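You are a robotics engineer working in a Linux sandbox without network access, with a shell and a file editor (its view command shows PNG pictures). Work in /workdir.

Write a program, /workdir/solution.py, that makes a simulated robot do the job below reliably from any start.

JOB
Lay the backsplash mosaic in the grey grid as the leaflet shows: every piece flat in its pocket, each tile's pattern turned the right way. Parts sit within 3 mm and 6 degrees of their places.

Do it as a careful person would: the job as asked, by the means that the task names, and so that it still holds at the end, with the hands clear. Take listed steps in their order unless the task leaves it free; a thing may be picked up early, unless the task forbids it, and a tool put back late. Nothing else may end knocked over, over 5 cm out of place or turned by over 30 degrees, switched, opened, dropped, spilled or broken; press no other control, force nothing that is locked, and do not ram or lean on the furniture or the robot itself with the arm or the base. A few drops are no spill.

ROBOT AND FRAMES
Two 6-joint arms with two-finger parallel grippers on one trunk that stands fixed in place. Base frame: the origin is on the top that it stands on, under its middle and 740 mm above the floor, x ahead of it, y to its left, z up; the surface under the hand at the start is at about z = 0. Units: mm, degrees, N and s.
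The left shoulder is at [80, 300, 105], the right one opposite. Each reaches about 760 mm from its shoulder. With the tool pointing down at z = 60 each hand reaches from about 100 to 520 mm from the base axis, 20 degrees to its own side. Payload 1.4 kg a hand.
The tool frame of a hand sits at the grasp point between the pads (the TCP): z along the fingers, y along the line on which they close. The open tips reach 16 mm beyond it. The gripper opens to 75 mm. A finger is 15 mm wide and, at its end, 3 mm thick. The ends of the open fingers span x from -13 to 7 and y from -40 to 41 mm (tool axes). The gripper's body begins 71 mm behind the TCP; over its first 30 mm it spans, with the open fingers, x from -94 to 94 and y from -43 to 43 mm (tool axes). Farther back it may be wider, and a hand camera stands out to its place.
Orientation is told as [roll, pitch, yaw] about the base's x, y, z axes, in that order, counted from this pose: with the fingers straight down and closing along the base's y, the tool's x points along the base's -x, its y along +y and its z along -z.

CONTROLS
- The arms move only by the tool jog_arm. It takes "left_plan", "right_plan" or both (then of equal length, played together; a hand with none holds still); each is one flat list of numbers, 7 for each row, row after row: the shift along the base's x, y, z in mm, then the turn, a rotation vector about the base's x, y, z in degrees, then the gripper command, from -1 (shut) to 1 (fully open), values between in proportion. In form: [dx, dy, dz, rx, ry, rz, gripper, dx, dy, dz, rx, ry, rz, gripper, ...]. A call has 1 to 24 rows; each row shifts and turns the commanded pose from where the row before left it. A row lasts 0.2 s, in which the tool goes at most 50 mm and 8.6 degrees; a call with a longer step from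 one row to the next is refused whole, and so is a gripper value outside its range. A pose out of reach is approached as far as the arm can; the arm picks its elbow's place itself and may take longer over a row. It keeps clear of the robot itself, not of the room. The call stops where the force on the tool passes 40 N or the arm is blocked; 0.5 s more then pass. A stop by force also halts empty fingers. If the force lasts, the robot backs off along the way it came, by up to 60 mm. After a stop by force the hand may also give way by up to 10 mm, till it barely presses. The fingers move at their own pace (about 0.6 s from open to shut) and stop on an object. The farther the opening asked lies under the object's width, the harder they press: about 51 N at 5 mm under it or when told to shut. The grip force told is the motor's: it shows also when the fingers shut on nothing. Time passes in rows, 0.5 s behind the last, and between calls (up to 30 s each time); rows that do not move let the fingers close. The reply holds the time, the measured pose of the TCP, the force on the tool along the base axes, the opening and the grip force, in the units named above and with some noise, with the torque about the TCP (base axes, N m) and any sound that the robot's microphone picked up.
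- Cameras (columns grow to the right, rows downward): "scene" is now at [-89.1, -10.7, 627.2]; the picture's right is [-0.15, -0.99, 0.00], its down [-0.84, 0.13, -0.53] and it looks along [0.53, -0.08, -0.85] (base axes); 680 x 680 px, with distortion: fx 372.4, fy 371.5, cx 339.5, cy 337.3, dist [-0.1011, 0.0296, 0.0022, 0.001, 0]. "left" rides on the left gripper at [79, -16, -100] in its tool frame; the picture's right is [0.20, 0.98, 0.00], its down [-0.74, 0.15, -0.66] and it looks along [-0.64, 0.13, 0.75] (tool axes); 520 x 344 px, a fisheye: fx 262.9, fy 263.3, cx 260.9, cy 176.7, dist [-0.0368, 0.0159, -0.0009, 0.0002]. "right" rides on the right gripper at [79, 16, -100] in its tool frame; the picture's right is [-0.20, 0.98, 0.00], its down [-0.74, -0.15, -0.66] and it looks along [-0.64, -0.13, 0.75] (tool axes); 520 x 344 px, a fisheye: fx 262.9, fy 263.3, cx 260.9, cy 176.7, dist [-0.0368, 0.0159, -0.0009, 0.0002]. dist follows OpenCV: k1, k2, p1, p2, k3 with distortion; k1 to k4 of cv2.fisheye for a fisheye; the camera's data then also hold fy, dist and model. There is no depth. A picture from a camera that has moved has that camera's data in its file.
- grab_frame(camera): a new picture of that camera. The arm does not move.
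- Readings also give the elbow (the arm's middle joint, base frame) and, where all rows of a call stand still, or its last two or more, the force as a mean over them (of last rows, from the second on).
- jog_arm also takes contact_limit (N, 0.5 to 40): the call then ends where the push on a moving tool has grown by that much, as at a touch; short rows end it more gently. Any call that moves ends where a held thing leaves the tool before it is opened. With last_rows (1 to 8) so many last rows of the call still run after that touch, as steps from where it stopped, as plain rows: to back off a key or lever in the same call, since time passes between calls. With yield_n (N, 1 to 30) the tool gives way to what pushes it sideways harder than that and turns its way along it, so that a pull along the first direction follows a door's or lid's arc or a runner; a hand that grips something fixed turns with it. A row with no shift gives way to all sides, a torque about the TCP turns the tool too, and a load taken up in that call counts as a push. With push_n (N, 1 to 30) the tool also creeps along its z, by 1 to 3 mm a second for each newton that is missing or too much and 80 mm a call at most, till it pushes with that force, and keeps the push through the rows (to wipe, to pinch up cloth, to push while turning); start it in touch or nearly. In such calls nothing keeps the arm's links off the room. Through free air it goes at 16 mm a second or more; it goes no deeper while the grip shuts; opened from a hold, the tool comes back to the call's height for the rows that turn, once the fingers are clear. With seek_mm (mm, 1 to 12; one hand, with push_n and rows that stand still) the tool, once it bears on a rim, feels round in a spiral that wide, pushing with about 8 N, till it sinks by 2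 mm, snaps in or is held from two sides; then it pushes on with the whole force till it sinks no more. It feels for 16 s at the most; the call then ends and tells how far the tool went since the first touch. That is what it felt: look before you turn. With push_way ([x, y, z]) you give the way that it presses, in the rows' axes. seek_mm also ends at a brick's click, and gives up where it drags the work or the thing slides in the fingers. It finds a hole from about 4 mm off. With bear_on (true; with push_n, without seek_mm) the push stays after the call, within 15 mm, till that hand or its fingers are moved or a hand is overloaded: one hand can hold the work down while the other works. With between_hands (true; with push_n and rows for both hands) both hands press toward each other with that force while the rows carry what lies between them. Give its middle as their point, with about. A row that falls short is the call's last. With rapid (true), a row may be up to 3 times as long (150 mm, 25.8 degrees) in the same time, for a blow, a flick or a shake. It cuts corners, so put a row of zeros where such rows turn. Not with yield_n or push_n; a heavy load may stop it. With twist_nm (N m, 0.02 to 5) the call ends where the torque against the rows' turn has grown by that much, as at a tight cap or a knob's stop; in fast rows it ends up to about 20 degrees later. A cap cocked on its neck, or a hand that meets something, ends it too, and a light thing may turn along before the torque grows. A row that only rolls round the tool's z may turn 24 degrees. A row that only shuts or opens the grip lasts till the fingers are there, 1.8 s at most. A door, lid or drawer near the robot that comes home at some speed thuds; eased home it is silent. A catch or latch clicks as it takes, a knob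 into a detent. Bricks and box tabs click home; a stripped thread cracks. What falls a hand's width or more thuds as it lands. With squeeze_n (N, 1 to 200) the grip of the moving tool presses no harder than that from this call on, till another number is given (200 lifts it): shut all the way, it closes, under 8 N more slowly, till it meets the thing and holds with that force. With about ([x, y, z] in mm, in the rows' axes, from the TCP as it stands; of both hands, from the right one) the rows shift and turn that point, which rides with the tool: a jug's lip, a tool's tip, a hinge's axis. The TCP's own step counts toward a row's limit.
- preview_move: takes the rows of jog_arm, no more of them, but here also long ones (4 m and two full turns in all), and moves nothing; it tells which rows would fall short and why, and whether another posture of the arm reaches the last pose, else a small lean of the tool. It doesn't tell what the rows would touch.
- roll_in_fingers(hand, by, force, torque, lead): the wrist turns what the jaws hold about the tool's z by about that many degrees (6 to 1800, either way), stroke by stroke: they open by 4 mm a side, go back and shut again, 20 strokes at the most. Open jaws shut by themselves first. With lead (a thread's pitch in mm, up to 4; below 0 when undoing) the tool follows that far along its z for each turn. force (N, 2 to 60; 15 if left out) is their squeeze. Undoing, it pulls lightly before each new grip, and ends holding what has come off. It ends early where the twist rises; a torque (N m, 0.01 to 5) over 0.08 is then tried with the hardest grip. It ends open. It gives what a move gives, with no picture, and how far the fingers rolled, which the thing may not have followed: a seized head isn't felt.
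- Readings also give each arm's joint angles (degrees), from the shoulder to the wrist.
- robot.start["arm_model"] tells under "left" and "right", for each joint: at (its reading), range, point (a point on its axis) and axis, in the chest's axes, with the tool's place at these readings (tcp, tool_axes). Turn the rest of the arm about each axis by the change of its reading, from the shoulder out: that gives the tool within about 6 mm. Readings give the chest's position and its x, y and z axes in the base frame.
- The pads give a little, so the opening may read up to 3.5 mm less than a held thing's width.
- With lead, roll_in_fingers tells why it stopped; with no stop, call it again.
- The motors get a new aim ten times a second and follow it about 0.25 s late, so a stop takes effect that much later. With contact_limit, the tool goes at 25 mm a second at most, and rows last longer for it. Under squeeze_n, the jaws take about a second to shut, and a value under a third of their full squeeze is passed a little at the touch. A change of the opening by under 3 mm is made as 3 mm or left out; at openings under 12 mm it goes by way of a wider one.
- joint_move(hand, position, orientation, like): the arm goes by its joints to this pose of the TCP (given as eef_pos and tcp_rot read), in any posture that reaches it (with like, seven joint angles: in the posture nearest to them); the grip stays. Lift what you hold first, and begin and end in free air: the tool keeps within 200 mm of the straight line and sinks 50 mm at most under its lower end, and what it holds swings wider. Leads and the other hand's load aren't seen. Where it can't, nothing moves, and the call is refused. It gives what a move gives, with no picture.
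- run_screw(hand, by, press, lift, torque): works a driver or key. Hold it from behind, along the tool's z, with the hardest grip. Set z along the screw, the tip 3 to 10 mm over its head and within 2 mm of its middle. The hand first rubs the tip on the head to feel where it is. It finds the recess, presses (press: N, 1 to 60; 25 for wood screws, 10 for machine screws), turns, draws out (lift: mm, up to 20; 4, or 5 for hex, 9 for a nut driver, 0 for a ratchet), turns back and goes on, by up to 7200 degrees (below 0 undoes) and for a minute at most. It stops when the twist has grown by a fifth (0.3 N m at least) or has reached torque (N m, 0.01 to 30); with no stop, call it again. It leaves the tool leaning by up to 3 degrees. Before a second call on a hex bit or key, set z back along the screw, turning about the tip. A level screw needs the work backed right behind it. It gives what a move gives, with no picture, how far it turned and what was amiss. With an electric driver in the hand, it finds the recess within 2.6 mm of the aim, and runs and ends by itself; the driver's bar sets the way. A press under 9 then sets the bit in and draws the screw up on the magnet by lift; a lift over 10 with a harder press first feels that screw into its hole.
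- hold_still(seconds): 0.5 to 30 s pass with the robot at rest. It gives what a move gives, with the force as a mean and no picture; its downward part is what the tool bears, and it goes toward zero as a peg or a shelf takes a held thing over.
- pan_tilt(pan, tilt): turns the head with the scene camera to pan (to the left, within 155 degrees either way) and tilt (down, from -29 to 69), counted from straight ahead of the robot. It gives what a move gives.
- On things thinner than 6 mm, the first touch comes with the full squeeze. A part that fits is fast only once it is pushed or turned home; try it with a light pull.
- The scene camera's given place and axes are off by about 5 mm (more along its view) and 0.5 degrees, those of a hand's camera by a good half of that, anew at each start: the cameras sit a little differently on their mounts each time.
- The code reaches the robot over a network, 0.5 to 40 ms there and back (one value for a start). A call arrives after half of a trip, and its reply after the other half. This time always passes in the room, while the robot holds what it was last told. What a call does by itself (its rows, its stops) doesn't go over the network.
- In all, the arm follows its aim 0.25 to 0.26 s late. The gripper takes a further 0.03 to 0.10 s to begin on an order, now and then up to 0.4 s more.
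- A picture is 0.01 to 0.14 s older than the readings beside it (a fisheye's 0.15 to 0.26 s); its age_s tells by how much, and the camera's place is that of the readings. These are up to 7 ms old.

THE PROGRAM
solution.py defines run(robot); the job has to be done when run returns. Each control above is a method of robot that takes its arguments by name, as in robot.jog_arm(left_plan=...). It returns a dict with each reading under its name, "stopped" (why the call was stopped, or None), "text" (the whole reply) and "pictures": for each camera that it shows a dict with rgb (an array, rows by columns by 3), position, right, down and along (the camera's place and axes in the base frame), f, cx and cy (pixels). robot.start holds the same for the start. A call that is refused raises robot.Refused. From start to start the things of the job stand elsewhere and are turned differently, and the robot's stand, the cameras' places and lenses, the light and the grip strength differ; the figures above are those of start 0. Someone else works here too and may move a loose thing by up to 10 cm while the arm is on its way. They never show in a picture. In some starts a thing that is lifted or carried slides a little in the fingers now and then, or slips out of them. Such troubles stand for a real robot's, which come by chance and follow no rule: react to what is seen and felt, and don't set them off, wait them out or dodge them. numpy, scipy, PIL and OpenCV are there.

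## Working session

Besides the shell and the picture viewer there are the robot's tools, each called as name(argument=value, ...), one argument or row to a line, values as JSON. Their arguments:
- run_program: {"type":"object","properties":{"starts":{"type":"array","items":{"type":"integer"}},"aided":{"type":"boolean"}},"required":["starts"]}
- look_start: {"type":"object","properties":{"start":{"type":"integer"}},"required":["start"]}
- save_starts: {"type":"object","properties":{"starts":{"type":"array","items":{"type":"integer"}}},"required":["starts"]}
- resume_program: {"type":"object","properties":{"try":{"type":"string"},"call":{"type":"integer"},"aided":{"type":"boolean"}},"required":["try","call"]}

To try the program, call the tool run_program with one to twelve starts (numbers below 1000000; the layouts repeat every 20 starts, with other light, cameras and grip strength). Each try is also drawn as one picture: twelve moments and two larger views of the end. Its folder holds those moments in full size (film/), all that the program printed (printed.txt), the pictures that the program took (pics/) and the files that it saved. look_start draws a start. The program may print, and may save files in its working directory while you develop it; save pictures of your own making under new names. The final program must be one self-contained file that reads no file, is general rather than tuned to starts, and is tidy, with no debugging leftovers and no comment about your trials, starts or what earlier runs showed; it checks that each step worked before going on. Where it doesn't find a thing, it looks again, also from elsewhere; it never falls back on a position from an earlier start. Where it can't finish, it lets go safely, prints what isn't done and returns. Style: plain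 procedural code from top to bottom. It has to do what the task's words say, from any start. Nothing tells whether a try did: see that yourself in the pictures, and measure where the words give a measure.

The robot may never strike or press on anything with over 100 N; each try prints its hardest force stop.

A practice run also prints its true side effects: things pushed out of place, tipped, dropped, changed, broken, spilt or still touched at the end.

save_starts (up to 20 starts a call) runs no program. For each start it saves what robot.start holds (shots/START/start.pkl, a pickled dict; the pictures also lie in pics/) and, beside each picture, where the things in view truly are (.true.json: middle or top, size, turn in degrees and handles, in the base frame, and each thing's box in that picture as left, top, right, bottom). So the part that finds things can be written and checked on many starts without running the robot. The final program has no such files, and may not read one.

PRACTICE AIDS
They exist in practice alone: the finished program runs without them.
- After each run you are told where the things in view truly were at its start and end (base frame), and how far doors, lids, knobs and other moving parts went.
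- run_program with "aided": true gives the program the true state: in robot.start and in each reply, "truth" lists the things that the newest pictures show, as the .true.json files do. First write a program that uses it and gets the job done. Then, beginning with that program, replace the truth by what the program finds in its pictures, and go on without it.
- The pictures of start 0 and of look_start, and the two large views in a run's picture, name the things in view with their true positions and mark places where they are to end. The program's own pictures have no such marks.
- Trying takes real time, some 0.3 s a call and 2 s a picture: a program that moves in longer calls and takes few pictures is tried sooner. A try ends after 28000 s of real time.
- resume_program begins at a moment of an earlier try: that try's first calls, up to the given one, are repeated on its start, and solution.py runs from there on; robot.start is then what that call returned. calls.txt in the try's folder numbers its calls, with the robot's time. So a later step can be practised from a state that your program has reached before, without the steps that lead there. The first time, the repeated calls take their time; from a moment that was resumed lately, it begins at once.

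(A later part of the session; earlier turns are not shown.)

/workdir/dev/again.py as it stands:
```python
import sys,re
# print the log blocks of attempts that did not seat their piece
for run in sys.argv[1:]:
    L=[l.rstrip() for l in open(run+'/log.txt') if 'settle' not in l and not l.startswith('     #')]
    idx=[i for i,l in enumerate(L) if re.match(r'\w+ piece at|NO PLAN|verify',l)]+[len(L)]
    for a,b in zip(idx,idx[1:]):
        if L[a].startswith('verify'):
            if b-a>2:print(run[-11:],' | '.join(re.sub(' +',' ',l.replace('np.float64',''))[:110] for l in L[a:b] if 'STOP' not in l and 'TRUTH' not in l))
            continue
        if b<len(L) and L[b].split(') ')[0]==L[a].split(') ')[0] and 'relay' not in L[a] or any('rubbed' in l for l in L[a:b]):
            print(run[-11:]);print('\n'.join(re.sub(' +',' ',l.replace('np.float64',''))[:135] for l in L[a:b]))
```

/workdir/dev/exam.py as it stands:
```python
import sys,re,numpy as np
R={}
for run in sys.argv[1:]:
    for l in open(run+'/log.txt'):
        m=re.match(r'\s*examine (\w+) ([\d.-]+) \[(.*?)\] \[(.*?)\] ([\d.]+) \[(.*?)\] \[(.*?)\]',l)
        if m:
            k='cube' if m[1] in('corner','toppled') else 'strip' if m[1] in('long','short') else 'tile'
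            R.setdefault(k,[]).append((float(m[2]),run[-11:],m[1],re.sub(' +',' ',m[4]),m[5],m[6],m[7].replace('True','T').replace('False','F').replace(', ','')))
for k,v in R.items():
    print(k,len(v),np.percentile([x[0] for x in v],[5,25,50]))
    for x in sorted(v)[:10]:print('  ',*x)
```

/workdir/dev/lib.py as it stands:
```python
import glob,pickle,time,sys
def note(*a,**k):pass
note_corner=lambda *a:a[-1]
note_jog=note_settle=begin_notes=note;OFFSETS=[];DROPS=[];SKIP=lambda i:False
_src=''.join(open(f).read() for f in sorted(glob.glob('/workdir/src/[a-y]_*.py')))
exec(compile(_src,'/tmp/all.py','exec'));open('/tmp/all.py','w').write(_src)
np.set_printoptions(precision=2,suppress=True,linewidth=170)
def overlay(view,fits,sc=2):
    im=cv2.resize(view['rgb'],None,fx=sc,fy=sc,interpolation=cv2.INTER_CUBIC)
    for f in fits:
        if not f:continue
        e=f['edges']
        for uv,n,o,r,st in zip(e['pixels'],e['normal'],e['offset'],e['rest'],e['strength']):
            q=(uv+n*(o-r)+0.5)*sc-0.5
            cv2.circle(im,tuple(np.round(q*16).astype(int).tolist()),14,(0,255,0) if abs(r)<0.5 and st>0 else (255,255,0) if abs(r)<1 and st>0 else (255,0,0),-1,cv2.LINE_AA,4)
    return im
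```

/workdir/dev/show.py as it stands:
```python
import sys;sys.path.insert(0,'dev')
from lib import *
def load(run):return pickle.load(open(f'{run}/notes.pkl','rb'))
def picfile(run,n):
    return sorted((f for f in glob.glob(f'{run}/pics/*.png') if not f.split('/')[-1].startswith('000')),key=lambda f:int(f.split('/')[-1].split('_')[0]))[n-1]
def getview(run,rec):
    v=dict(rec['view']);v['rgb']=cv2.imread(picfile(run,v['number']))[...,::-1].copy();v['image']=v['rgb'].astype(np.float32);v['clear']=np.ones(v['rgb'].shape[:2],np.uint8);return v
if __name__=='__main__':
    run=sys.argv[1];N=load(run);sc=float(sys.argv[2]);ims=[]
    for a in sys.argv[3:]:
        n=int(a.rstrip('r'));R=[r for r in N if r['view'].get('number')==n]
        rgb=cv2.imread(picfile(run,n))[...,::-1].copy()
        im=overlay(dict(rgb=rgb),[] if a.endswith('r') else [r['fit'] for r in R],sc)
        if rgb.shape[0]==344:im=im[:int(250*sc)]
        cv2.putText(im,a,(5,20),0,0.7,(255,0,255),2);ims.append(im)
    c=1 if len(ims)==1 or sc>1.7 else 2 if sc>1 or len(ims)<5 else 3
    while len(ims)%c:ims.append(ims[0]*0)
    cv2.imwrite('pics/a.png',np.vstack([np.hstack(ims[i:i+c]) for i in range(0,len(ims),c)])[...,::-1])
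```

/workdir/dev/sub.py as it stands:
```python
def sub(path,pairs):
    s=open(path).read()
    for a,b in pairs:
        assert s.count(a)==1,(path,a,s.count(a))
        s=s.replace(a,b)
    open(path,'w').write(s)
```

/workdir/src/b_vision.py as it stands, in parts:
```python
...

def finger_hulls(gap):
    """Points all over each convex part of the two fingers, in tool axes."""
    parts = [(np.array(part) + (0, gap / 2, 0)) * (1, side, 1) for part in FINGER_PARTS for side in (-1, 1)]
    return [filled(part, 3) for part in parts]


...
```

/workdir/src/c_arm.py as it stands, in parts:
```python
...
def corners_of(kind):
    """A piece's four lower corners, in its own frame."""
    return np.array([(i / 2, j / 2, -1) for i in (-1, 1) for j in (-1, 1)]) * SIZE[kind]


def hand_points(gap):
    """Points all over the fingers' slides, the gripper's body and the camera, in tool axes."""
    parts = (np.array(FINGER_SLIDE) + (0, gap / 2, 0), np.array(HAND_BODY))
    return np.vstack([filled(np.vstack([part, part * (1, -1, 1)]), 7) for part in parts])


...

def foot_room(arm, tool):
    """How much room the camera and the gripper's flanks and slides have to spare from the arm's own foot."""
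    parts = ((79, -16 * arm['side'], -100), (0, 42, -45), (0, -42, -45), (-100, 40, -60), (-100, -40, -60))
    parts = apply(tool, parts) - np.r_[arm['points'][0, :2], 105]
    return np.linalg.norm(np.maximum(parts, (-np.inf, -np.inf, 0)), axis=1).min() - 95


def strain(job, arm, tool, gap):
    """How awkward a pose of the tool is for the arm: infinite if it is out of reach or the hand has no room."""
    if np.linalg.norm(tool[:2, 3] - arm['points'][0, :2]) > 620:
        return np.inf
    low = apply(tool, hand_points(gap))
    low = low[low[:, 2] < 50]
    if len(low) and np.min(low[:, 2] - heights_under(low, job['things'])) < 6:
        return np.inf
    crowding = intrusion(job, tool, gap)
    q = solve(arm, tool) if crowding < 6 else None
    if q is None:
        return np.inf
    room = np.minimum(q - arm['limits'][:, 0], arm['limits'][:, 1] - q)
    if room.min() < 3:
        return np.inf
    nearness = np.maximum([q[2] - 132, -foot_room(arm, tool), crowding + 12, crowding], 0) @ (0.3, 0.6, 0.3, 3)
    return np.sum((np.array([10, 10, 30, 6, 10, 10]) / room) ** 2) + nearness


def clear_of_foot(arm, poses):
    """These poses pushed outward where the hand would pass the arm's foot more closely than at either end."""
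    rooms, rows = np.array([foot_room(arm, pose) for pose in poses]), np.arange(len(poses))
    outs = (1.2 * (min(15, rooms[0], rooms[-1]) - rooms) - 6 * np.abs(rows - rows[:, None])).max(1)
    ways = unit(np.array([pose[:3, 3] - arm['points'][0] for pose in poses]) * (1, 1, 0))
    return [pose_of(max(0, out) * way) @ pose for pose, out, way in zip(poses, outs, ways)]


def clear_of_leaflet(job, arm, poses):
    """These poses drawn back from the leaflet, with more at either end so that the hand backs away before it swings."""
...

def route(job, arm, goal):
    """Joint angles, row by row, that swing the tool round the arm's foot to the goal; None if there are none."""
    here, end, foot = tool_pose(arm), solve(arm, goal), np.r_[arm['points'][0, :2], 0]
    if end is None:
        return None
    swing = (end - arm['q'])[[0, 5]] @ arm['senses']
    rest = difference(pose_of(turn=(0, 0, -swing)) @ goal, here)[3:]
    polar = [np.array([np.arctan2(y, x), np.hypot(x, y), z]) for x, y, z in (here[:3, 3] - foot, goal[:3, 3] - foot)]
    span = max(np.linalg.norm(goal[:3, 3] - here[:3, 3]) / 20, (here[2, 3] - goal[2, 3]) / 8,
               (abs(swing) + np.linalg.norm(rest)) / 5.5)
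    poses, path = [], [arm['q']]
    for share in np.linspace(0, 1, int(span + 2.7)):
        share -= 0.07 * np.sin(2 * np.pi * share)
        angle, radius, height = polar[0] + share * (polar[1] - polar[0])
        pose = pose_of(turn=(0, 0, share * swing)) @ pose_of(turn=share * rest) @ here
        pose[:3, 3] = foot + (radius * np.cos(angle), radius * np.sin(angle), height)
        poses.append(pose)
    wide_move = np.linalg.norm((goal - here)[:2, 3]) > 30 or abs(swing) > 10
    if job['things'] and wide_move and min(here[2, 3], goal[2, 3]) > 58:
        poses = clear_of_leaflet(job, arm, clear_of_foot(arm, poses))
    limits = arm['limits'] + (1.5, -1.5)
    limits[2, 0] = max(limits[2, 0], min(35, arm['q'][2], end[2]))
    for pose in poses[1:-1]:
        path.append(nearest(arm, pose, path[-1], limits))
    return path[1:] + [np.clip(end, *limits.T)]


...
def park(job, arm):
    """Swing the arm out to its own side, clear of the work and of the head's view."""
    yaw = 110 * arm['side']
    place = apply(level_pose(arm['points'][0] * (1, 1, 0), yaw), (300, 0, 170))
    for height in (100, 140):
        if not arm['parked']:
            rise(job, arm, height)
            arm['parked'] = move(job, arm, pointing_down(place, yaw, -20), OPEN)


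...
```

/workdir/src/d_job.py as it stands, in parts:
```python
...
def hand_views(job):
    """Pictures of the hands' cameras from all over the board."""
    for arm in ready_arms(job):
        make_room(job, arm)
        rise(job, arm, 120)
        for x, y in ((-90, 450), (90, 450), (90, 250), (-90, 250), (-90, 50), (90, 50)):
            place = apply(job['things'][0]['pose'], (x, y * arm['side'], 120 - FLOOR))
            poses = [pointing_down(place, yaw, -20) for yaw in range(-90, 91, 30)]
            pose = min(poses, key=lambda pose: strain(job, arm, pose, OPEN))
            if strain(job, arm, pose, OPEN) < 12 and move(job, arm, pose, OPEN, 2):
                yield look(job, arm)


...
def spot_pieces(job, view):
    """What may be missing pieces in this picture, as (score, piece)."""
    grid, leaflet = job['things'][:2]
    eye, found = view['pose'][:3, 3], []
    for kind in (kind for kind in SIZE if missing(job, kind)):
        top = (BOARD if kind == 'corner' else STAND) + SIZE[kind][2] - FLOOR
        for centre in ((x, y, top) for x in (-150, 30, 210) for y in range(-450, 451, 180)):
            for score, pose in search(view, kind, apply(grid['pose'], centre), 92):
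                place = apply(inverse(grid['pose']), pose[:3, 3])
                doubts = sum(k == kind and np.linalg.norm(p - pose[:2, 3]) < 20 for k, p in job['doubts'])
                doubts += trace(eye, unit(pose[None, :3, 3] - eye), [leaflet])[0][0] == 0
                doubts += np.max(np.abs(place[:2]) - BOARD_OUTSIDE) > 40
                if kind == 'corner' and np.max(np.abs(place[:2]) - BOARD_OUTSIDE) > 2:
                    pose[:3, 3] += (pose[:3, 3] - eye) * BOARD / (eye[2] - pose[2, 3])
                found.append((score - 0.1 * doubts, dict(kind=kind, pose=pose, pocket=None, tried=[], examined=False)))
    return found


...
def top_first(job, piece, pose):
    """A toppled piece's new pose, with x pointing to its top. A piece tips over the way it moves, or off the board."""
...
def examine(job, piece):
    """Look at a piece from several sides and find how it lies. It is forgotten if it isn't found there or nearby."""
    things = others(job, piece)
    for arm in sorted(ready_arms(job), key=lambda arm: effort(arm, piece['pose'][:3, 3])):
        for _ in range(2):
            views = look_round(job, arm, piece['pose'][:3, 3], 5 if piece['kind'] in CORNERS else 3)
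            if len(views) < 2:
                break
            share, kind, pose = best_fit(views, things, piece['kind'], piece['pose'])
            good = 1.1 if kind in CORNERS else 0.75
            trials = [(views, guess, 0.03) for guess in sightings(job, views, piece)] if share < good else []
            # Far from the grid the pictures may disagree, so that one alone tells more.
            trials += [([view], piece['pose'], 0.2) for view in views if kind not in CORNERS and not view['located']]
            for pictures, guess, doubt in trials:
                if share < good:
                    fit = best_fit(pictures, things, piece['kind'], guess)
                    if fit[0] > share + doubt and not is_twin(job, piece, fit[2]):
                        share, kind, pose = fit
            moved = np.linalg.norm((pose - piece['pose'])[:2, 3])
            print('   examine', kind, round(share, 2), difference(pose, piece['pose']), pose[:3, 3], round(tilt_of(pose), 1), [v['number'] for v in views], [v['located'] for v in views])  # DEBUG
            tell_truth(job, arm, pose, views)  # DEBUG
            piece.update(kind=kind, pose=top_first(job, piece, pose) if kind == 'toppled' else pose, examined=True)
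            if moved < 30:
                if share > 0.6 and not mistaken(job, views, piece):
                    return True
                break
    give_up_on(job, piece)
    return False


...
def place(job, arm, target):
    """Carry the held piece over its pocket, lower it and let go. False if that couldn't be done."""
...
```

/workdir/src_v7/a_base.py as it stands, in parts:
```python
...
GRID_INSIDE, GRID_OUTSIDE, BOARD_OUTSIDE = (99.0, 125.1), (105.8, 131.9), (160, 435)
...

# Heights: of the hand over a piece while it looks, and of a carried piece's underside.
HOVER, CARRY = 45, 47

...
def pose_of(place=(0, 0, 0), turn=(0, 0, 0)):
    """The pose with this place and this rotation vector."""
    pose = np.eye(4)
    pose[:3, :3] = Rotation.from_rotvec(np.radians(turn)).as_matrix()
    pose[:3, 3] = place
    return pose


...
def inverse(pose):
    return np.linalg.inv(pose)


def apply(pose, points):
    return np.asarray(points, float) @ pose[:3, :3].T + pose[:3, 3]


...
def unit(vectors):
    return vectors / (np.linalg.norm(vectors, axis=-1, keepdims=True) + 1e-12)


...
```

View /workdir/pics/a.png

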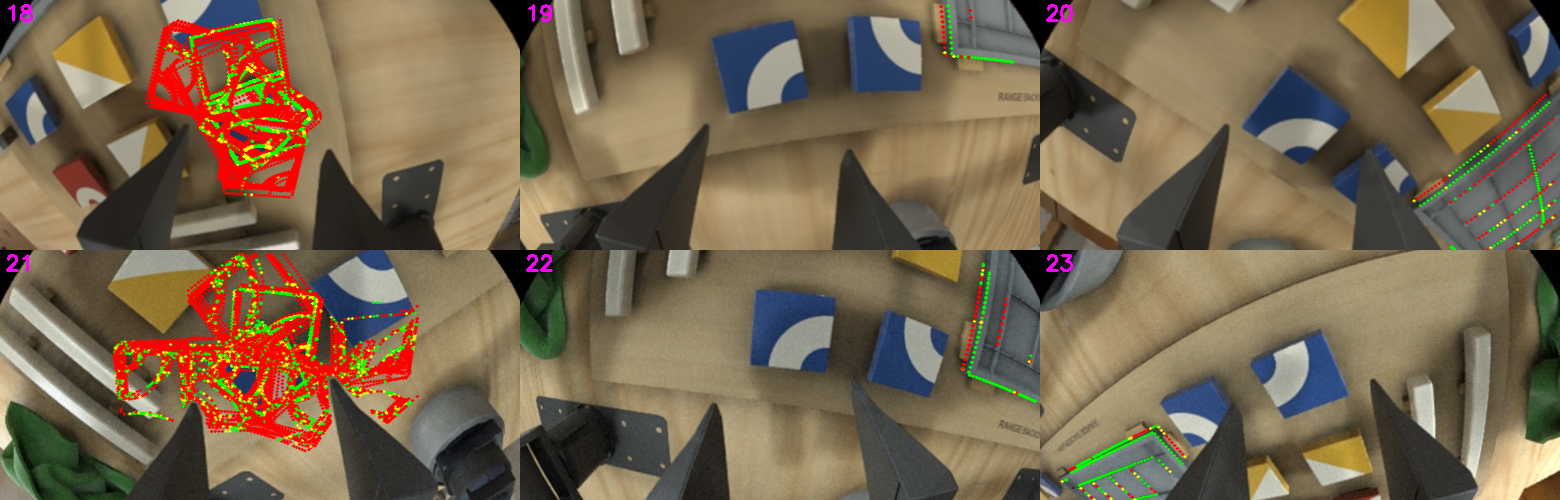

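```bash
cd /workdir && cp -r src src_v8 && cat > /tmp/e4.py <<'EOF'
import sys,re;sys.path.insert(0,'dev')
from sub import sub
s=open('src/c_arm.py').read()
a=s.index('def clear_of_foot(');b=s.index('def route(')
s=s[:a]+'''def drawn_off(poses, needed, ways):
    """These poses shifted by at least what each needs, with more at either end so that the hand backs away first."""
    rows, ways = np.arange(len(poses)), np.broadcast_to(ways, (len(poses), 3))
    backs = (np.clip(needed, 0, 150) - 8 * np.abs(rows - rows[:, None])).max(1)
    steps = [(0, back) for back in np.arange(0, backs[0], 10)] + list(enumerate(backs))
    steps += [(-1, back) for back in np.arange(0, backs[-1], 8)[::-1]]
    return [pose_of(back * ways[row]) @ poses[row] for row, back in steps]


def detour(job, arm, poses):
    """These poses led clear of the arm's foot, of the leaflet, and of what lies about beside the board."""
    points, held = np.vstack([hand_points(arm['opening']), *finger_hulls(arm['opening'])]), arm['held']
    if held:
        points = np.vstack([points, apply(inverse(held['grip']), corners_of(held['kind']))])
    rooms = np.array([foot_room(arm, pose) for pose in poses])
    outward = unit(np.array([pose[:3, 3] - arm['points'][0] for pose in poses]) * (1, 1, 0))
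    poses = drawn_off(poses, 1.2 * (min(15, rooms[0], rooms[-1]) - rooms), outward)
    if job['things']:
        to_leaflet = inverse(job['things'][1]['pose'])
        needed = [min(120, 28 - 1.2 * apply(to_leaflet @ pose, points)[:, 2].min()) for pose in poses]
        poses = drawn_off(poses, needed, (-1, 0, 0))
    return drawn_off(poses, [-headroom(job, apply(pose, points)) for pose in poses], (0, 0, 1))


'''+s[b:]
open('src/c_arm.py','w').write(s)
sub('src/c_arm.py',[
('''def foot_room(arm, tool):''','''def headroom(job, points):
    """The least height of these points over whatever may lie about beyond the ends of the board."""
    beyond = np.abs(apply(inverse(job['things'][0]['pose']), points)[:, 1]) - BOARD_OUTSIDE[1] if job['things'] else np.inf
    return np.min(points[:, 2] - np.minimum(3 * (beyond - 15), CLUTTER))


def foot_room(arm, tool):'''),
('''    low = apply(tool, hand_points(gap))
    low = low[low[:, 2] < 50]
''','''    if headroom(job, apply(tool, np.vstack([hand_points(gap), *finger_hulls(gap)]))) < 0:
        return np.inf
    low = apply(tool, hand_points(gap))
    low = low[low[:, 2] < 50]
'''),
('''    if job['things'] and wide_move and min(here[2, 3], goal[2, 3]) > 58:
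        poses = clear_of_leaflet(job, arm, clear_of_foot(arm, poses))
''','''    if wide_move and min(here[2, 3], goal[2, 3]) > 58:
        poses = detour(job, arm, poses)
'''),
('''(300, 0, 170))''','''(300, 0, CLUTTER + 35))'''),
('''def finger_hulls''','''def finger_hulls''') if False else ('''def hand_points(gap):''','''@lru_cache(64)
def hand_points(gap):'''),
])
sub('src/b_vision.py',[('''def finger_hulls(gap):''','''@lru_cache(64)
def finger_hulls(gap):''')])
sub('src/a_base.py',[('''# Heights: of the hand over a piece while it looks, and of a carried piece's underside.
HOVER, CARRY = 45, 47''','''# Heights: of the hand over a piece while it looks, of a carried piece's underside, and of things beside the board.
HOVER, CARRY, CLUTTER = 45, 47, 175''')])
sub('src/d_job.py',[
('''((-90, 450), (90, 450), (90, 250), (-90, 250), (-90, 50), (90, 50))''','''((-90, 400), (90, 400), (90, 230), (-90, 230), (-90, 50), (90, 50))'''),
('''                doubts += np.max(np.abs(place[:2]) - BOARD_OUTSIDE) > 40
''','''                doubts += np.sum(np.abs(place[:2]) - BOARD_OUTSIDE > (40, 0))
'''),
('''            piece.update(kind=kind, pose=top_first(job, piece, pose) if kind == 'toppled' else pose, examined=True)
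''','''            if share < 0.45:
                break
            piece.update(kind=kind, pose=top_first(job, piece, pose) if kind == 'toppled' else pose, examined=True)
'''),
])
EOF
python3 /tmp/e4.py; (for s in 1 3; do OMP_NUM_THREADS=1 timeout 280 python3 dev/t7b.py $s; done > /tmp/a1.txt &  for s in 2 0; do OMP_NUM_THREADS=1 timeout 280 python3 dev/t7b.py $s; done > /tmp/a2.txt; wait); cat /tmp/a1.txt /tmp/a2.txt; OMP_NUM_THREADS=1 python3 dev/fin.py runs/022_start* | sed 's/cubes.*leaflet/leaflet/' | cut -c1-250
```

```text
1 none none l0:3(.,.) none l-22:22(.,.) none r0:37(-18,.) r0:28(.,.) l0:19(.,.) r14:12(.,.)
3 l0:3(.,.) none l-14:20(.,.) none l-7:46(-17,.) r-7:36(-8,.) l0:28(-19,.) r7:21(-1,.)
2 l0:3(.,.) none l-22:18(.,.) none l-30:86(0,.) r-22:50(.,.) r-14:32(-5,.) r22:17(.,.)
0 l0:2(.,.) none l-7:6(.,.) none l0:34(-19,.) r0:26(-15,.) l0:19(.,.) r7:12(-6,.)
runs/022_start60 bad [] leaflet [(167, [564.0, -99.0, 133.0])]
runs/022_start61 bad [(18, None)] leaflet [(211, [564.0, -181.0, 133.0])]
runs/022_start62 bad [] leaflet [(162, [605.0, -140.0, 133.0])]
runs/022_start63 bad [(18, None)] leaflet [(176, [555.0, -140.0, 133.0])]
runs/022_start69 bad [] leaflet [(156, [555.0, -90.0, 133.0])]
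runs/022_start70 bad [] leaflet [(171, [605.0, -140.0, 133.0]), (251, [605.0, -141.0, 133.0])]
runs/022_start73 bad [] leaflet [(175, [565.0, -100.0, 133.0])]
runs/022_start75 bad [] leaflet [(181, [605.0, -140.0, 133.0])]
runs/022_start76 bad [] leaflet [(166, [609.0, -213.0, 133.0])]
runs/022_start77 bad [] leaflet [(162, [611.0, -132.0, 133.0])]
runs/022_start78 bad [] leaflet [(151, [611.0, -141.0, 133.0])]
runs/022_start79 bad [(14, (249, array([ 0.,  1., 24.]), 0.0, 90))] leaflet [(176, [558.0, -168.0, 133.0])]
```

```bash
cd /workdir && for r in runs/022_start*; do echo == $r $(grep -c "piece at" $r/log.txt) $(grep -c relay $r/log.txt); grep "STOP\|PUT BACK\|FALLEN\|NO PLAN\|empty \|rubbed\|REFUSED\|SOUND" $r/log.txt | grep -v "^real" | sed 's/  */ /g; s/hand out of reach, approached as far as the arm can//' | cut -c1-200 | head -8; done; python3 dev/exam.py runs/022* | head -40
```

```text
== runs/022_start60 42 2
== runs/022_start61 44 0
 STOP stopped in row 6 (right hand): the held thing left the tool; the commanded pose is now the [] [-23.15 -23.88 30.56 -3.82 -1.65 -25.7 ] [370.5 -76.74 70.07] 0.0 [1.4, 2.1, 0.7]
 FALLEN [370.32 -74.11 57.48] 0.0
 rubbed [-1.62 -1.35 0.24 -0.53 0.38 0.13] [-0.8, 2.7, 5.2]
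== runs/022_start62 41 0
== runs/022_start63 44 2
 STOP stopped in row 9 (right hand): the held thing left the tool; the commanded pose is now the [] [ 30.84 9.72 -13.32 3.6 -0.29 -19.73] [ 358.45 -188.34 70.15] 0.0 [-1.7, -0.3, 0.3]
 FALLEN [ 359.12 -189.17 57.64] 0.0
 empty 18.0
== runs/022_start69 40 0
== runs/022_start70 44 2
== runs/022_start73 43 0
 STOP stopped in row 3 (left hand): the held thing left the tool; the commanded pose is now the [] [-0.02 0.09 -0.24 0.54 -0.2 -0.2 ] [358.95 210.48 70.84] 0.0 [1.0, -0.2, -0.8]
 FALLEN [361.53 210.16 58.23] 0.0
 FALLEN [ 189.58 -248.87 56.52] 40.0
 STOP stopped in row 19 (right hand): the held thing left the tool; the commanded pose is now th [] [ 4.13 1.36 -1.7 -0.53 1.29 -8.67] [ 238.9 -152.84 68.23] 0.0 [-1.5, -1.6, -0.6]
 FALLEN [ 238.59 -154.81 56.52] 0.0
== runs/022_start75 42 0
 FALLEN [228.13 84.41 55.7 ] 39.9
 PUT BACK
== runs/022_start76 42 0
 STOP stopped in row 3 (right hand): the held thing left the tool; the commanded pose is now the [] [-0.06 -0.13 -0.44 0.75 0.07 -0.01] [ 294.81 -505.35 71.07] 0.0 [-0.1, 0.7, -1.3]
 FALLEN [ 338.22 -505.62 61.98] 0.0
== runs/022_start77 41 0
 STOP stopped in row 3 (right hand): the held thing left the tool; the commanded pose is now the [] [ 0.2 -0.08 -0.2 0.43 0.03 -0.15] [ 318.09 -310.02 70.41] 1.4 [-0.3, 0.2, -0.2]
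 FALLEN [ 318.33 -309.26 57.05] 1.4
== runs/022_start78 42 2
== runs/022_start79 41 0
 STOP stopped in row 10 (right hand): the held thing left the tool; the commanded pose is now th [] [39.99 2.23 -3.67 0.99 -0.3 -8.82] [ 342.4 -407.14 68.95] 0.0 [1.6, 0.1, 0.2]
 FALLEN [ 373.48 -380.09 59.44] 0.0
tile 156 [0.8775 0.92   0.94  ]
   0.82 022_start61 blue  335.36 -244.84 26.04 0.4 59, 60, 61 TTT
   0.85 022_start76 blue  391.53 -189.15 25.77 0.2 45, 46, 47 TTT
   0.86 022_start63 blue  341.9 -192.88 25.98 0.4 48, 49, 50 TTT
   0.86 022_start73 yellow 241.82 -86.68 25.89 0.4 115, 116, 117 TTT
   0.87 022_start61 blue  231.49 -242.5 27.87 4.9 124, 125, 126 TTT
   0.87 022_start75 blue  383.85 -185.22 26.04 0.3 54, 55, 56 TTT
   0.87 022_start78 blue  394.39 -187.27 25.88 0.2 44, 45, 46 TTT
   0.87 022_start79 blue  336.08 -233. 26.17 0.5 47, 48, 49 TTT
   0.88 022_start62 green 324.84 -34.32 26.45 1.0 54, 55, 56 TTT
   0.89 022_start62 blue 272.17 -33.91 26.09 0.6 86, 87, 88 TTT
strip 57 [0.856 0.92  0.96 ]
   0.7 022_start61 short 573.45 18.98 6.59 10.1 145, 146, 147 TFF
   0.83 022_start76 short  339.49 -455.23 34.71 5.6 126, 127, 128 FTT
   0.84 022_start79 long  361.82 -459.6 27.44 12.2 149, 150, 151 FTF
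   0.86 022_start70 short  336.84 -464.31 33.22 1.2 126, 127, 128 FFT
   0.86 022_start75 long 330.45 289.43 34.11 2.3 162, 163, 164 TFF
   0.87 022_start73 long 205.35 -60.24 30.86 4.3 163, 164, 165 TTT
   0.87 022_start79 short 284.89 -40.29 30.87 0.5 123, 124, 125 TTT
   0.88 022_start73 long 382.77 -60.17 30.98 0.1 154, 155, 156 TTT
   0.88 022_start79 long  361.35 -460.69 27.31 4.9 146, 147, 148 TTT
   0.88 022_start79 long  371.68 -155.24 30.93 10.9 156, 157, 158 TTT
cube 136 [0.945 1.1   1.2  ]
   0.23 022_start62 corner  321.82 -676.21 17.47 0.0 166, 167, 168, 169, 170 FTFFF
   0.24 022_start62 corner  297.19 -615.54 23.58 0.1 173, 174, 175, 176, 177 FFFFF
   0.86 022_start79 corner 373.18 -40.8 34.82 0.0 238, 239, 240, 241, 242 TTTTT
   0.91 022_start73 corner  206.04 -173.91 35.16 0.1 222, 223, 224, 225, 226 TTTTT
   0.92 022_start63 corner  202.25 -229.28 34.93 0.0 245, 246, 247, 248 TTTT
   0.93 022_start63 corner  474.76 -375.68 16.72 0.0 183, 184, 185, 186, 187 FFTTT
   0.93 022_start70 toppled 532.4 90.51 15.19 0.0 180, 181, 182 TFF
   0.95 022_start61 corner 402.27 176.97 30.21 0.0 204, 205, 206, 207, 208 FFTFF
   0.97 022_start63 toppled  475.72 -375.29 16.4  0.0 222, 223, 224, 225, 226 TFFFT
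   0.99 022_start79 corner 373.9 -40.73 34.8  0.0 194, 195, 196, 197, 198 TTTTT
```

```bash
cd /workdir && grep -v "settle\|  #" runs/022_start79/log.txt | sed -n '/long piece at (88/,/long piece at (-88/p' | sed 's/np.float64//g; s/  */ /g' | cut -c1-150 | head -40; cat > dev/cr.py <<'EOF'
import sys;sys.path.insert(0,'dev')
from show import *
# cr.py run scale n:x0,y0,x1,y1 ...
run=sys.argv[1];sc=float(sys.argv[2]);ims=[]
for a in sys.argv[3:]:
    n,_,b=a.partition(':');im=cv2.imread(picfile(run,int(n)));x0,y0,x1,y1=map(int,(b or '0,0,520,260').split(','))
    im=cv2.resize(im[y0:y1,x0:x1],None,fx=sc,fy=sc,interpolation=cv2.INTER_CUBIC);cv2.putText(im,n,(5,20),0,0.7,(255,0,255),2);ims.append(im)
h=max(i.shape[0] for i in ims);w=max(i.shape[1] for i in ims);ims=[np.pad(i,((0,h-i.shape[0]),(0,w-i.shape[1]),(0,0))) for i in ims]
c=max(1,min(len(ims),1650//w))
while len(ims)%c:ims.append(ims[0]*0)
cv2.imwrite('pics/a.png',np.vstack([np.hstack(ims[i:i+c]) for i in range(0,len(ims),c)]))
EOF
OMP_NUM_THREADS=1 python3 dev/cr.py runs/022_start79 1.5 144 145 147 149 152 153 155 157
```

```text
long piece at (88, 0) ('right', 0, 0, 7.2) [ 283. -548.] t 965.2 # 143
 locate long 0.78 0.99 [ 1.3 -1.64 -0.43 0. -0.13 -0.01] 33.6 0.99 34.0
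 faults [(0.0)] [0.22]
 close 0.99 [ 0.05 -0.32 0.01 -0. -0.13 -0.21] [ 284.2 -549.68 33.99] 0.1
 STOP stopped in row 10 (right hand): the held thing left the tool; the commanded pose is now th [] [39.99 2.23 -3.67 0.99 -0.3 -8.82] [ 342.4 -407.14
 FALLEN [ 373.48 -380.09 59.44] 0.0
 examine long 0.88 [-12.12 -80.59 -6.69 4.16 2.71 -16.47] [ 361.35 -460.69 27.31] 4.9 [146, 147, 148] [True, True, True]
 TRUTH long border strip [363.0, -471.0, 20.0] 25.0 90 [12.0, 28.0]
 examine long 0.84 [ 0.46 1.08 0.13 -15.56 -7.26 0.05] [ 361.82 -459.6 27.44] 12.2 [149, 150, 151] [False, True, False]
 TRUTH long border strip [363.0, -471.0, 20.0] 25.0 90 [12.0, 28.0]
 faults [(0.2), (0.2), (0.2)] [0.2 0.17 0.2 ]
 SEAT long 266.69 [-307.6 8.27] [-1.58 -4.97 -1.46 -4.85]
long piece at (88, 0) ('right', 0, 0, 7.2) [ 362. -460.] t 1020.5 # 151
 close 0.83 [-1.47 -0.82 -0.05 0.09 -0.66 -0.09] [ 360.35 -460.43 27.39] 12.4
 hand True 0.98 [-1.29 0.69 1.19 0.16 1.64 -0.38] gap 14.2
 hand False 0.98 [ 0.2 0.09 0.33 0.1 0.39 -0.01] gap 14.2
 hand False 0.96 [ 0.14 0.09 0.29 0.08 0.33 -0.03] gap 14.2
 servo [0.22 0.2 ] [0.25 0.55] [5.38 5.35 5.57 5.53] 5
 examine long 0.88 [ -0.81 -0.33 -0.07 0.04 -10.92 0.31] [ 371.68 -155.24 30.93] 10.9 [156, 157, 158] [True, True, True]
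 TRUTH long border strip [374.0, -166.0, 24.0] 90.0 90 [16.0, 32.0]
 faults [(0.2), (0.2), (0.2)] [0.27 0.08 0.31]
 SEAT long 1.25 [-0.3 -2.03] [ 1.64 -1.39 1.8 -1.23]
long piece at (-88, 0) ('left', -7, 0, 5.0) [286. 241.] t 1074.0 # 158
verify long piece at (88, 0) 1.0
 SEAT long 0.71 [0.04 0.84] [0.23 1.6 0.83 2.2 ]
verify long piece at (-88, 0) 1.0
```

View /workdir/pics/a.png

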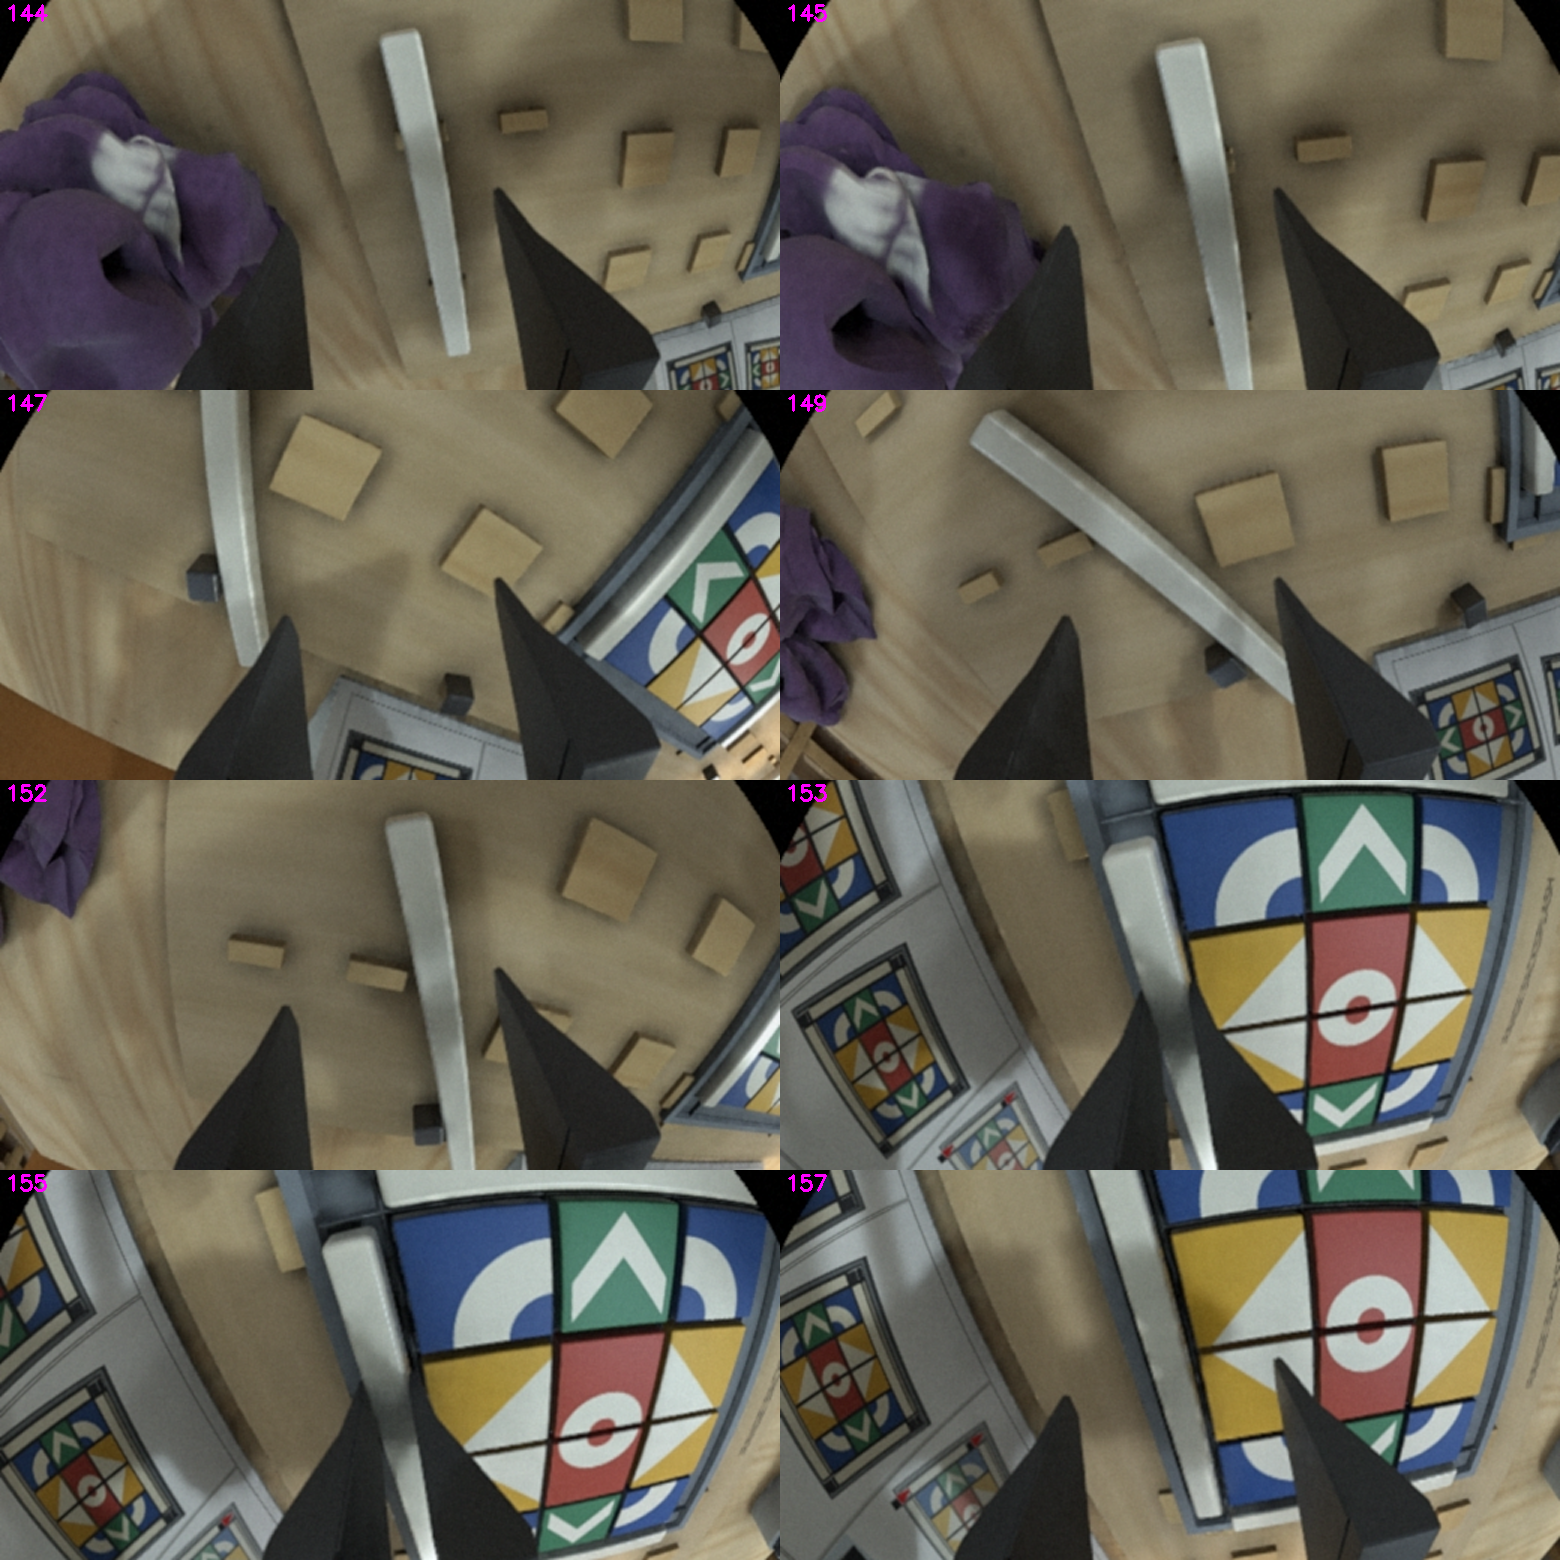

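```bash
cd /workdir && grep -h "hand True" runs/02[0-2]*/log.txt | awk '{print $NF}' | sort -n | uniq -c | tr '\n' ';'; OMP_NUM_THREADS=1 python3 dev/cr.py runs/022_start79 5 145:235,15,315,95 152:240,10,320,90 155:205,25,285,105 149:115,0,195,80 146:0,0,1,1 | true; OMP_NUM_THREADS=1 python3 dev/cr.py runs/022_start79 5 145:235,15,315,95 152:240,10,320,90 155:205,25,285,105 149:115,0,195,80 153:205,25,285,105 147:115,110,195,190 157:230,170,310,250 144:260,175,340,255
```

```text
      1 14.2;     11 15.0;     26 15.1;     40 15.2;     25 15.3;      8 15.4;     23 46.7;     67 46.8;     84 46.9;     74 47.0;     42 47.1;
```

View /workdir/pics/a.png

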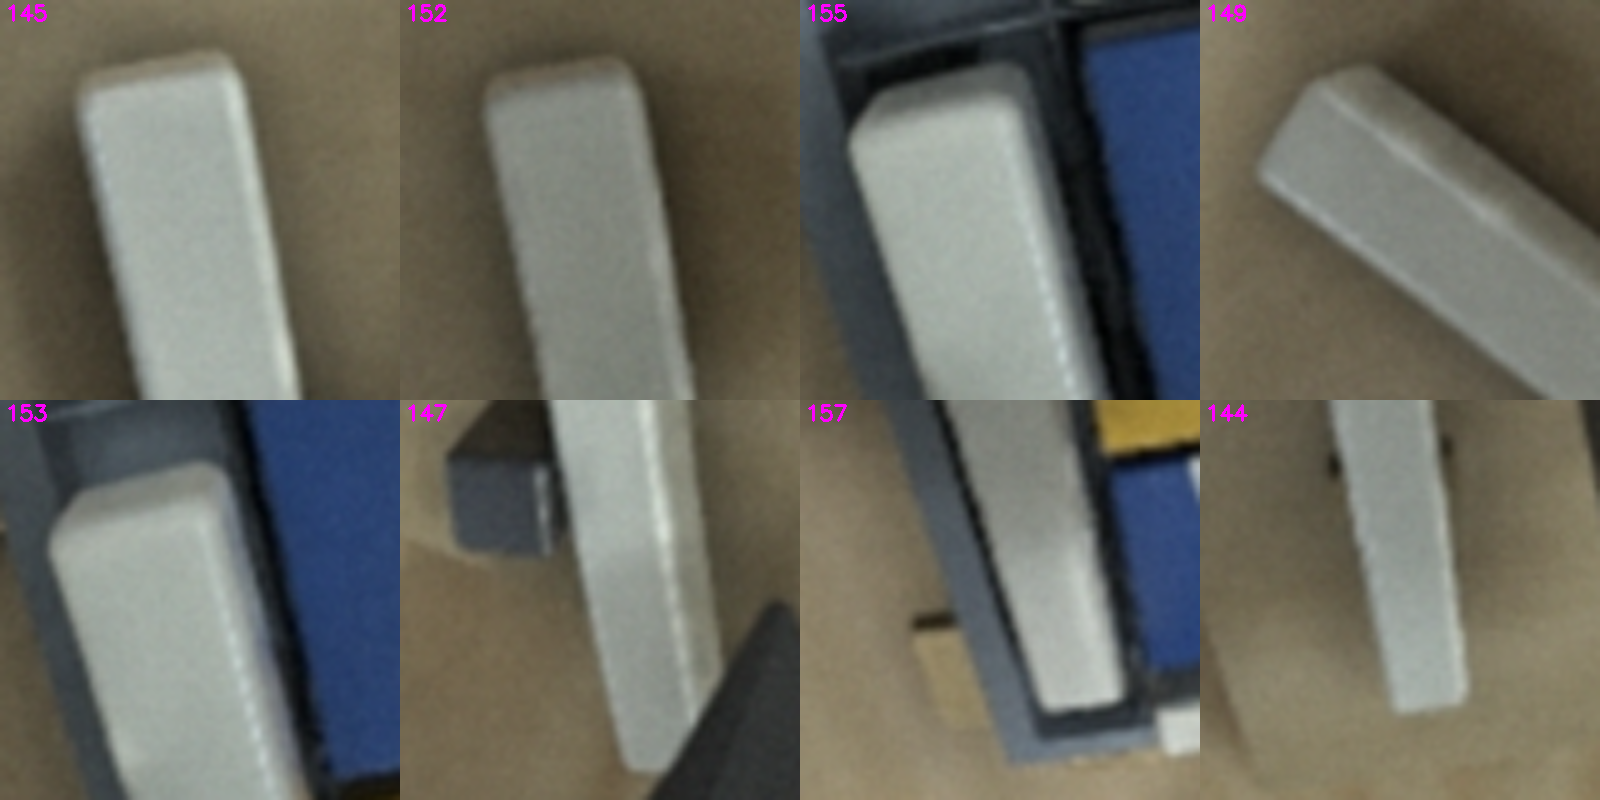

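```bash
cd /workdir && python3 dev/again.py runs/022_start{61,73,75,70} | grep -v "verify\|TRUTH\|faults\|hand False" | cut -c1-125 | head -90
```

```text
022_start61
blue piece at (52, -78) ('right', -7, 0, 10.8) [350. 23.] t 270.5 # 41
 locate blue 0.89 0.99 [-0.84 -0.81 -0.73 -0.79 0.02 -3.04] 28.3 0.99 28.4
 close 0.94 [ 2.39 0.83 0.44 -0.01 -0.17 0.57] [351.04 23.19 28.83] 0.2
 STOP stopped in row 6 (right hand): the held thing left the tool; the commanded pose is now the [] [-23.15 -23.88 30.56 -3.8
 FALLEN [370.32 -74.11 57.48] 0.0
 examine blue 0.91 [ -6.47 50.94 -0.71 -15.53 -0.27 -0.7 ] [363.84 -23.17 28.29] 15.5 [44, 45, 46] [True, True, True]
 examine blue 0.94 [-0.15 -0.03 -0.02 0.01 0.19 0.05] [363.69 -23.2 28.27] 15.5 [47, 48, 49] [True, True, True]
 SEAT blue 157.85 [219.07 -26.9 ] [ 9.37 8.73 -3.46 -4.1 ]
022_start61
blue piece at (52, -78) ('right', -14, 270, 16.2) [364. -23.] t 310.8 # 49
 close 1.0 [ 0.05 -0.03 -0.11 0.03 -0.02 0.08] [363.74 -23.23 28.16] 15.5
 examine blue 0.99 [ 0.09 0.17 -0.17 -0.13 0.04 0.03] [363.83 -23.07 27.99] 15.6 [51, 52, 53] [True, True, True]
 SEAT blue 157.91 [219.2 -27.05] [ 9.12 8.49 -3.78 -4.41]
022_start61
blue piece at (-52, -78) ('right', 14, 90, 8.5) [ 177. -358.] t 681.6 # 118
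 locate blue 0.94 1.0 [ 0.97 1.48 -0.3 0.13 0.15 -2.45] 28.7 1.0 28.8
 close 0.99 [ 0.55 0.02 -0.31 0.06 -0.02 0.18] [ 177.97 -356.16 28.52] 0.1
 hand True 0.77 [ 2.55 -0.09 -2.12 0.03 -1.26 -0.05] gap 46.9
 servo [-0.08 0.6 ] [0.09 0.61] [8.84 8.82 8.76 8.74] 9.1
 examine blue 0.87 [-0.08 1.72 1.87 4.85 0.34 -0.03] [ 231.49 -242.5 27.87] 4.9 [124, 125, 126] [True, True, True]
 SEAT blue 1.9 [-0.15 2.56] [ 0.03 4.09 -0.28 3.78]
 rubbed [-1.62 -1.35 0.24 -0.53 0.38 0.13] [-0.8, 2.7, 5.2]
 examine blue 0.91 [-0.18 -2.72 -1.83 -4.93 0.06 0.42] [ 231.31 -245.23 26.04] 0.4 [127, 128, 129] [True, True, True]
 SEAT blue 0.84 [-0.33 -1.02] [ 0.24 0.18 -0.11 -0.17]
 survey long 0.73 [ 242. -560.] 0
 survey short 0.67 [484. 48.] -3
022_start61
short piece at (0, 114) ('left', -22, 0, 32.6) [484. 48.] t 925.4 # 143
 locate short 0.42 0.85 [ 40.02 -24.23 -2.44 0.09 -0.45 2.75] 31.6 0 31.6
 locate short 0.19 0.53 [-30.3 -93.41 -0.31 -0.57 0.53 92.25] 33.7 0 33.7
 locate short -0.06 0.38 [111.16 -43.74 -2.71 -0.05 -0.03 -13.56] 31.3 0 31.3
 examine short 0.7 [ 89.95 -29.34 -27.41 -10.06 -1.22 3.54] [573.45 18.98 6.59] 10.1 [145, 146, 147] [True, False, False]
 survey short 0.66 [ 279. -509.] 0
022_start61
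long piece at (88, 0) ('right', 0, 0, 7.5) [ 242. -560.] t 1184.4 # 181
 locate long 0.74 1.0 [40.69 -1.47 -1.01 0.14 -0.42 -0.16] 33.0 1.0 34.0
 examine long 0.9 [ 0.32 0.06 -0.29 -0.31 -0.03 -0.11] [ 282.9 -561.05 33.7 ] 0.3 [183, 184, 185] [False, False, True]
 SEAT long 360.39 [-394.62 86.88] [2.59 2.51 2.89 2.8 ]
022_start73
red piece at (0, -26) ('left', -7, 0, 4.5) [362. 210.] t 444.8 # 65
 locate red 0.92 0.95 [-1.19 0.12 0.02 0.33 -0.35 -2.25] 29.0 0.94 29.1
 close 0.96 [ 0.05 -0.19 -0.02 0.04 -0.28 -0.04] [360.58 209.54 29.12] 0.4
 STOP stopped in row 3 (left hand): the held thing left the tool; the commanded pose is now the [] [-0.02 0.09 -0.24 0.54 -0.
 FALLEN [361.53 210.16 58.23] 0.0
 examine red 0.92 [ 2.05 -0.81 0.04 0.14 -0.54 -0.16] [363.58 209.34 29.04] 0.6 [68, 69, 70] [True, True, False]
 SEAT red 212.05 [ 67.86 295.97] [2.75 2.89 3.2 3.34]
022_start73
blue piece at (-52, 78) ('right', 7, 90, 9.3) [ 187. -249.] t 585.8 # 88
 locate blue 0.93 1.0 [ 1.49 -0.41 0.01 -0.03 -0.13 -2.57] 29.0 1.0 29.0
 close 1.0 [ 0.2 -0.11 -0.01 -0.02 -0.04 0.19] [ 188.33 -249.84 29.02] 0.1
 FALLEN [ 189.58 -248.87 56.52] 40.0
 examine blue 0.99 [ 1.31 -1.16 0.53 -0.36 0.3 -2.22] [ 190.89 -250.03 29.53] 0.5 [91, 92, 93] [True, True, True]
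 SEAT blue 193.09 [268.5 -50.28] [3.49 3.26 3.81 3.58]
022_start73
blue piece at (-52, -78) ('right', 7, 90, 5.6) [ 191. -250.] t 786.1 # 117
 locate blue 0.91 1.0 [ 0.41 -0.17 -0.64 0.58 -0.48 0.2 ] 28.9 1.0 28.9
 close 0.99 [ 0.05 0.11 -0.22 0.03 -0.11 -0.07] [ 191.34 -250.08 28.72] 0.1
 STOP stopped in row 19 (right hand): the held thing left the tool; the commanded pose is now th [] [ 4.13 1.36 -1.7 -0.53 1.
 FALLEN [ 238.59 -154.81 56.52] 0.0
 examine blue 0.89 [ -3.22 -12.64 1.33 -2.98 0.68 -12.5 ] [ 235.36 -167.45 30.33] 3.0 [120, 121, 122] [True, True, True]
 SEAT blue 30.36 [ -6.41 -30.1 ] [5.48 2.94 5.75 3.21]
022_start75
blue piece at (52, -78) ('right', -7, 180, 7.0) [227. 84.] t 313.7 # 43
 locate blue 0.92 1.0 [ 1.22 0.12 0.13 0.3 -0.21 -3.18] 29.1 1.0 29.2
 close 0.99 [-0.08 -0.94 -0.14 0.07 -0.14 0.28] [227.87 82.73 29.04] 0.2
 FALLEN [228.13 84.41 55.7 ] 39.9
 examine blue 0.96 [ 0.25 0.9 0.51 0.44 -0.04 -0.83] [228.37 85.31 29.51] 0.4 [46, 47, 48] [True, True, False]
 SEAT blue 228.08 [269.99 156.07] [3.69 3.71 3.32 3.33]
022_start75
long piece at (-88, 0) ('left', -7, 0, 3.7) [333. 286.] t 976.1 # 150
 locate long 0.77 1.0 [ 0.28 2.32 -1.2 -0.13 -0.56 -0.34] 32.8 1.0 34.0
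 close 0.97 [ 0.01 0.4 -0.04 -0.02 0.13 0.18] [333.13 288.64 33.93] 0.1
 hand True 0.74 [ 1.33 -0.71 0.61 0. 0.9 0.26] gap 15.3
 slid? 0.96 [ 2.19 -0.46 3.34 -0.61 5.28 -0.52]
 servo [4.02 0.13] [4.03 0.22] [4.02 4. 5.83 5.81] 5
 hand True 1.0 [ 0.14 -0.03 0.25 -0.14 0.08 -0.07] gap 15.3
 servo [ 3.04 -0.42] [3.06 0.63] [4.37 4.38 3.26 3.27] 5
 hand True 0.84 [ 0.01 -0.03 0.47 -0.02 0.33 0.03] gap 15.3
 servo [ 4.25 -0.48] [4.29 0.95] [4.9 4.81 5.67 5.58] 5
 PUT BACK
 examine long 0.86 [-2.68 0.79 0.18 2.29 0.02 1.73] [330.45 289.43 34.11] 2.3 [162, 163, 164] [True, False, False]
 SEAT long 360.3 [396.96 -85.28] [2.94 3.57 2.68 3.31]
022_start70
short piece at (0, -114) ('right', 0, 0, 2.2) [ 334. -462.] t 910.0 # 124
 locate short 0.55 1.0 [ 3.21 -3.31 -0.69 0.17 -0.11 2.95] 33.3 1.0 33.9
 locate short 0.29 0.94 [-87.48 -41.83 25.65 -1.37 -0.93 3.36] 59.6 0 59.6
 locate short -0.04 0.36 [-30.81 37.97 1.73 0.04 -0.06 12.25] 35.7 0.39 34.0
 examine short 0.86 [ 3.19 -2.79 -0.78 -1.25 0.1 3.02] [ 336.84 -464.31 33.22] 1.2 [126, 127, 128] [False, False, True]
 SEAT short 105.06 [ 0.12 -231.1 ] [2.49 2.14 2.31 1.96]
```

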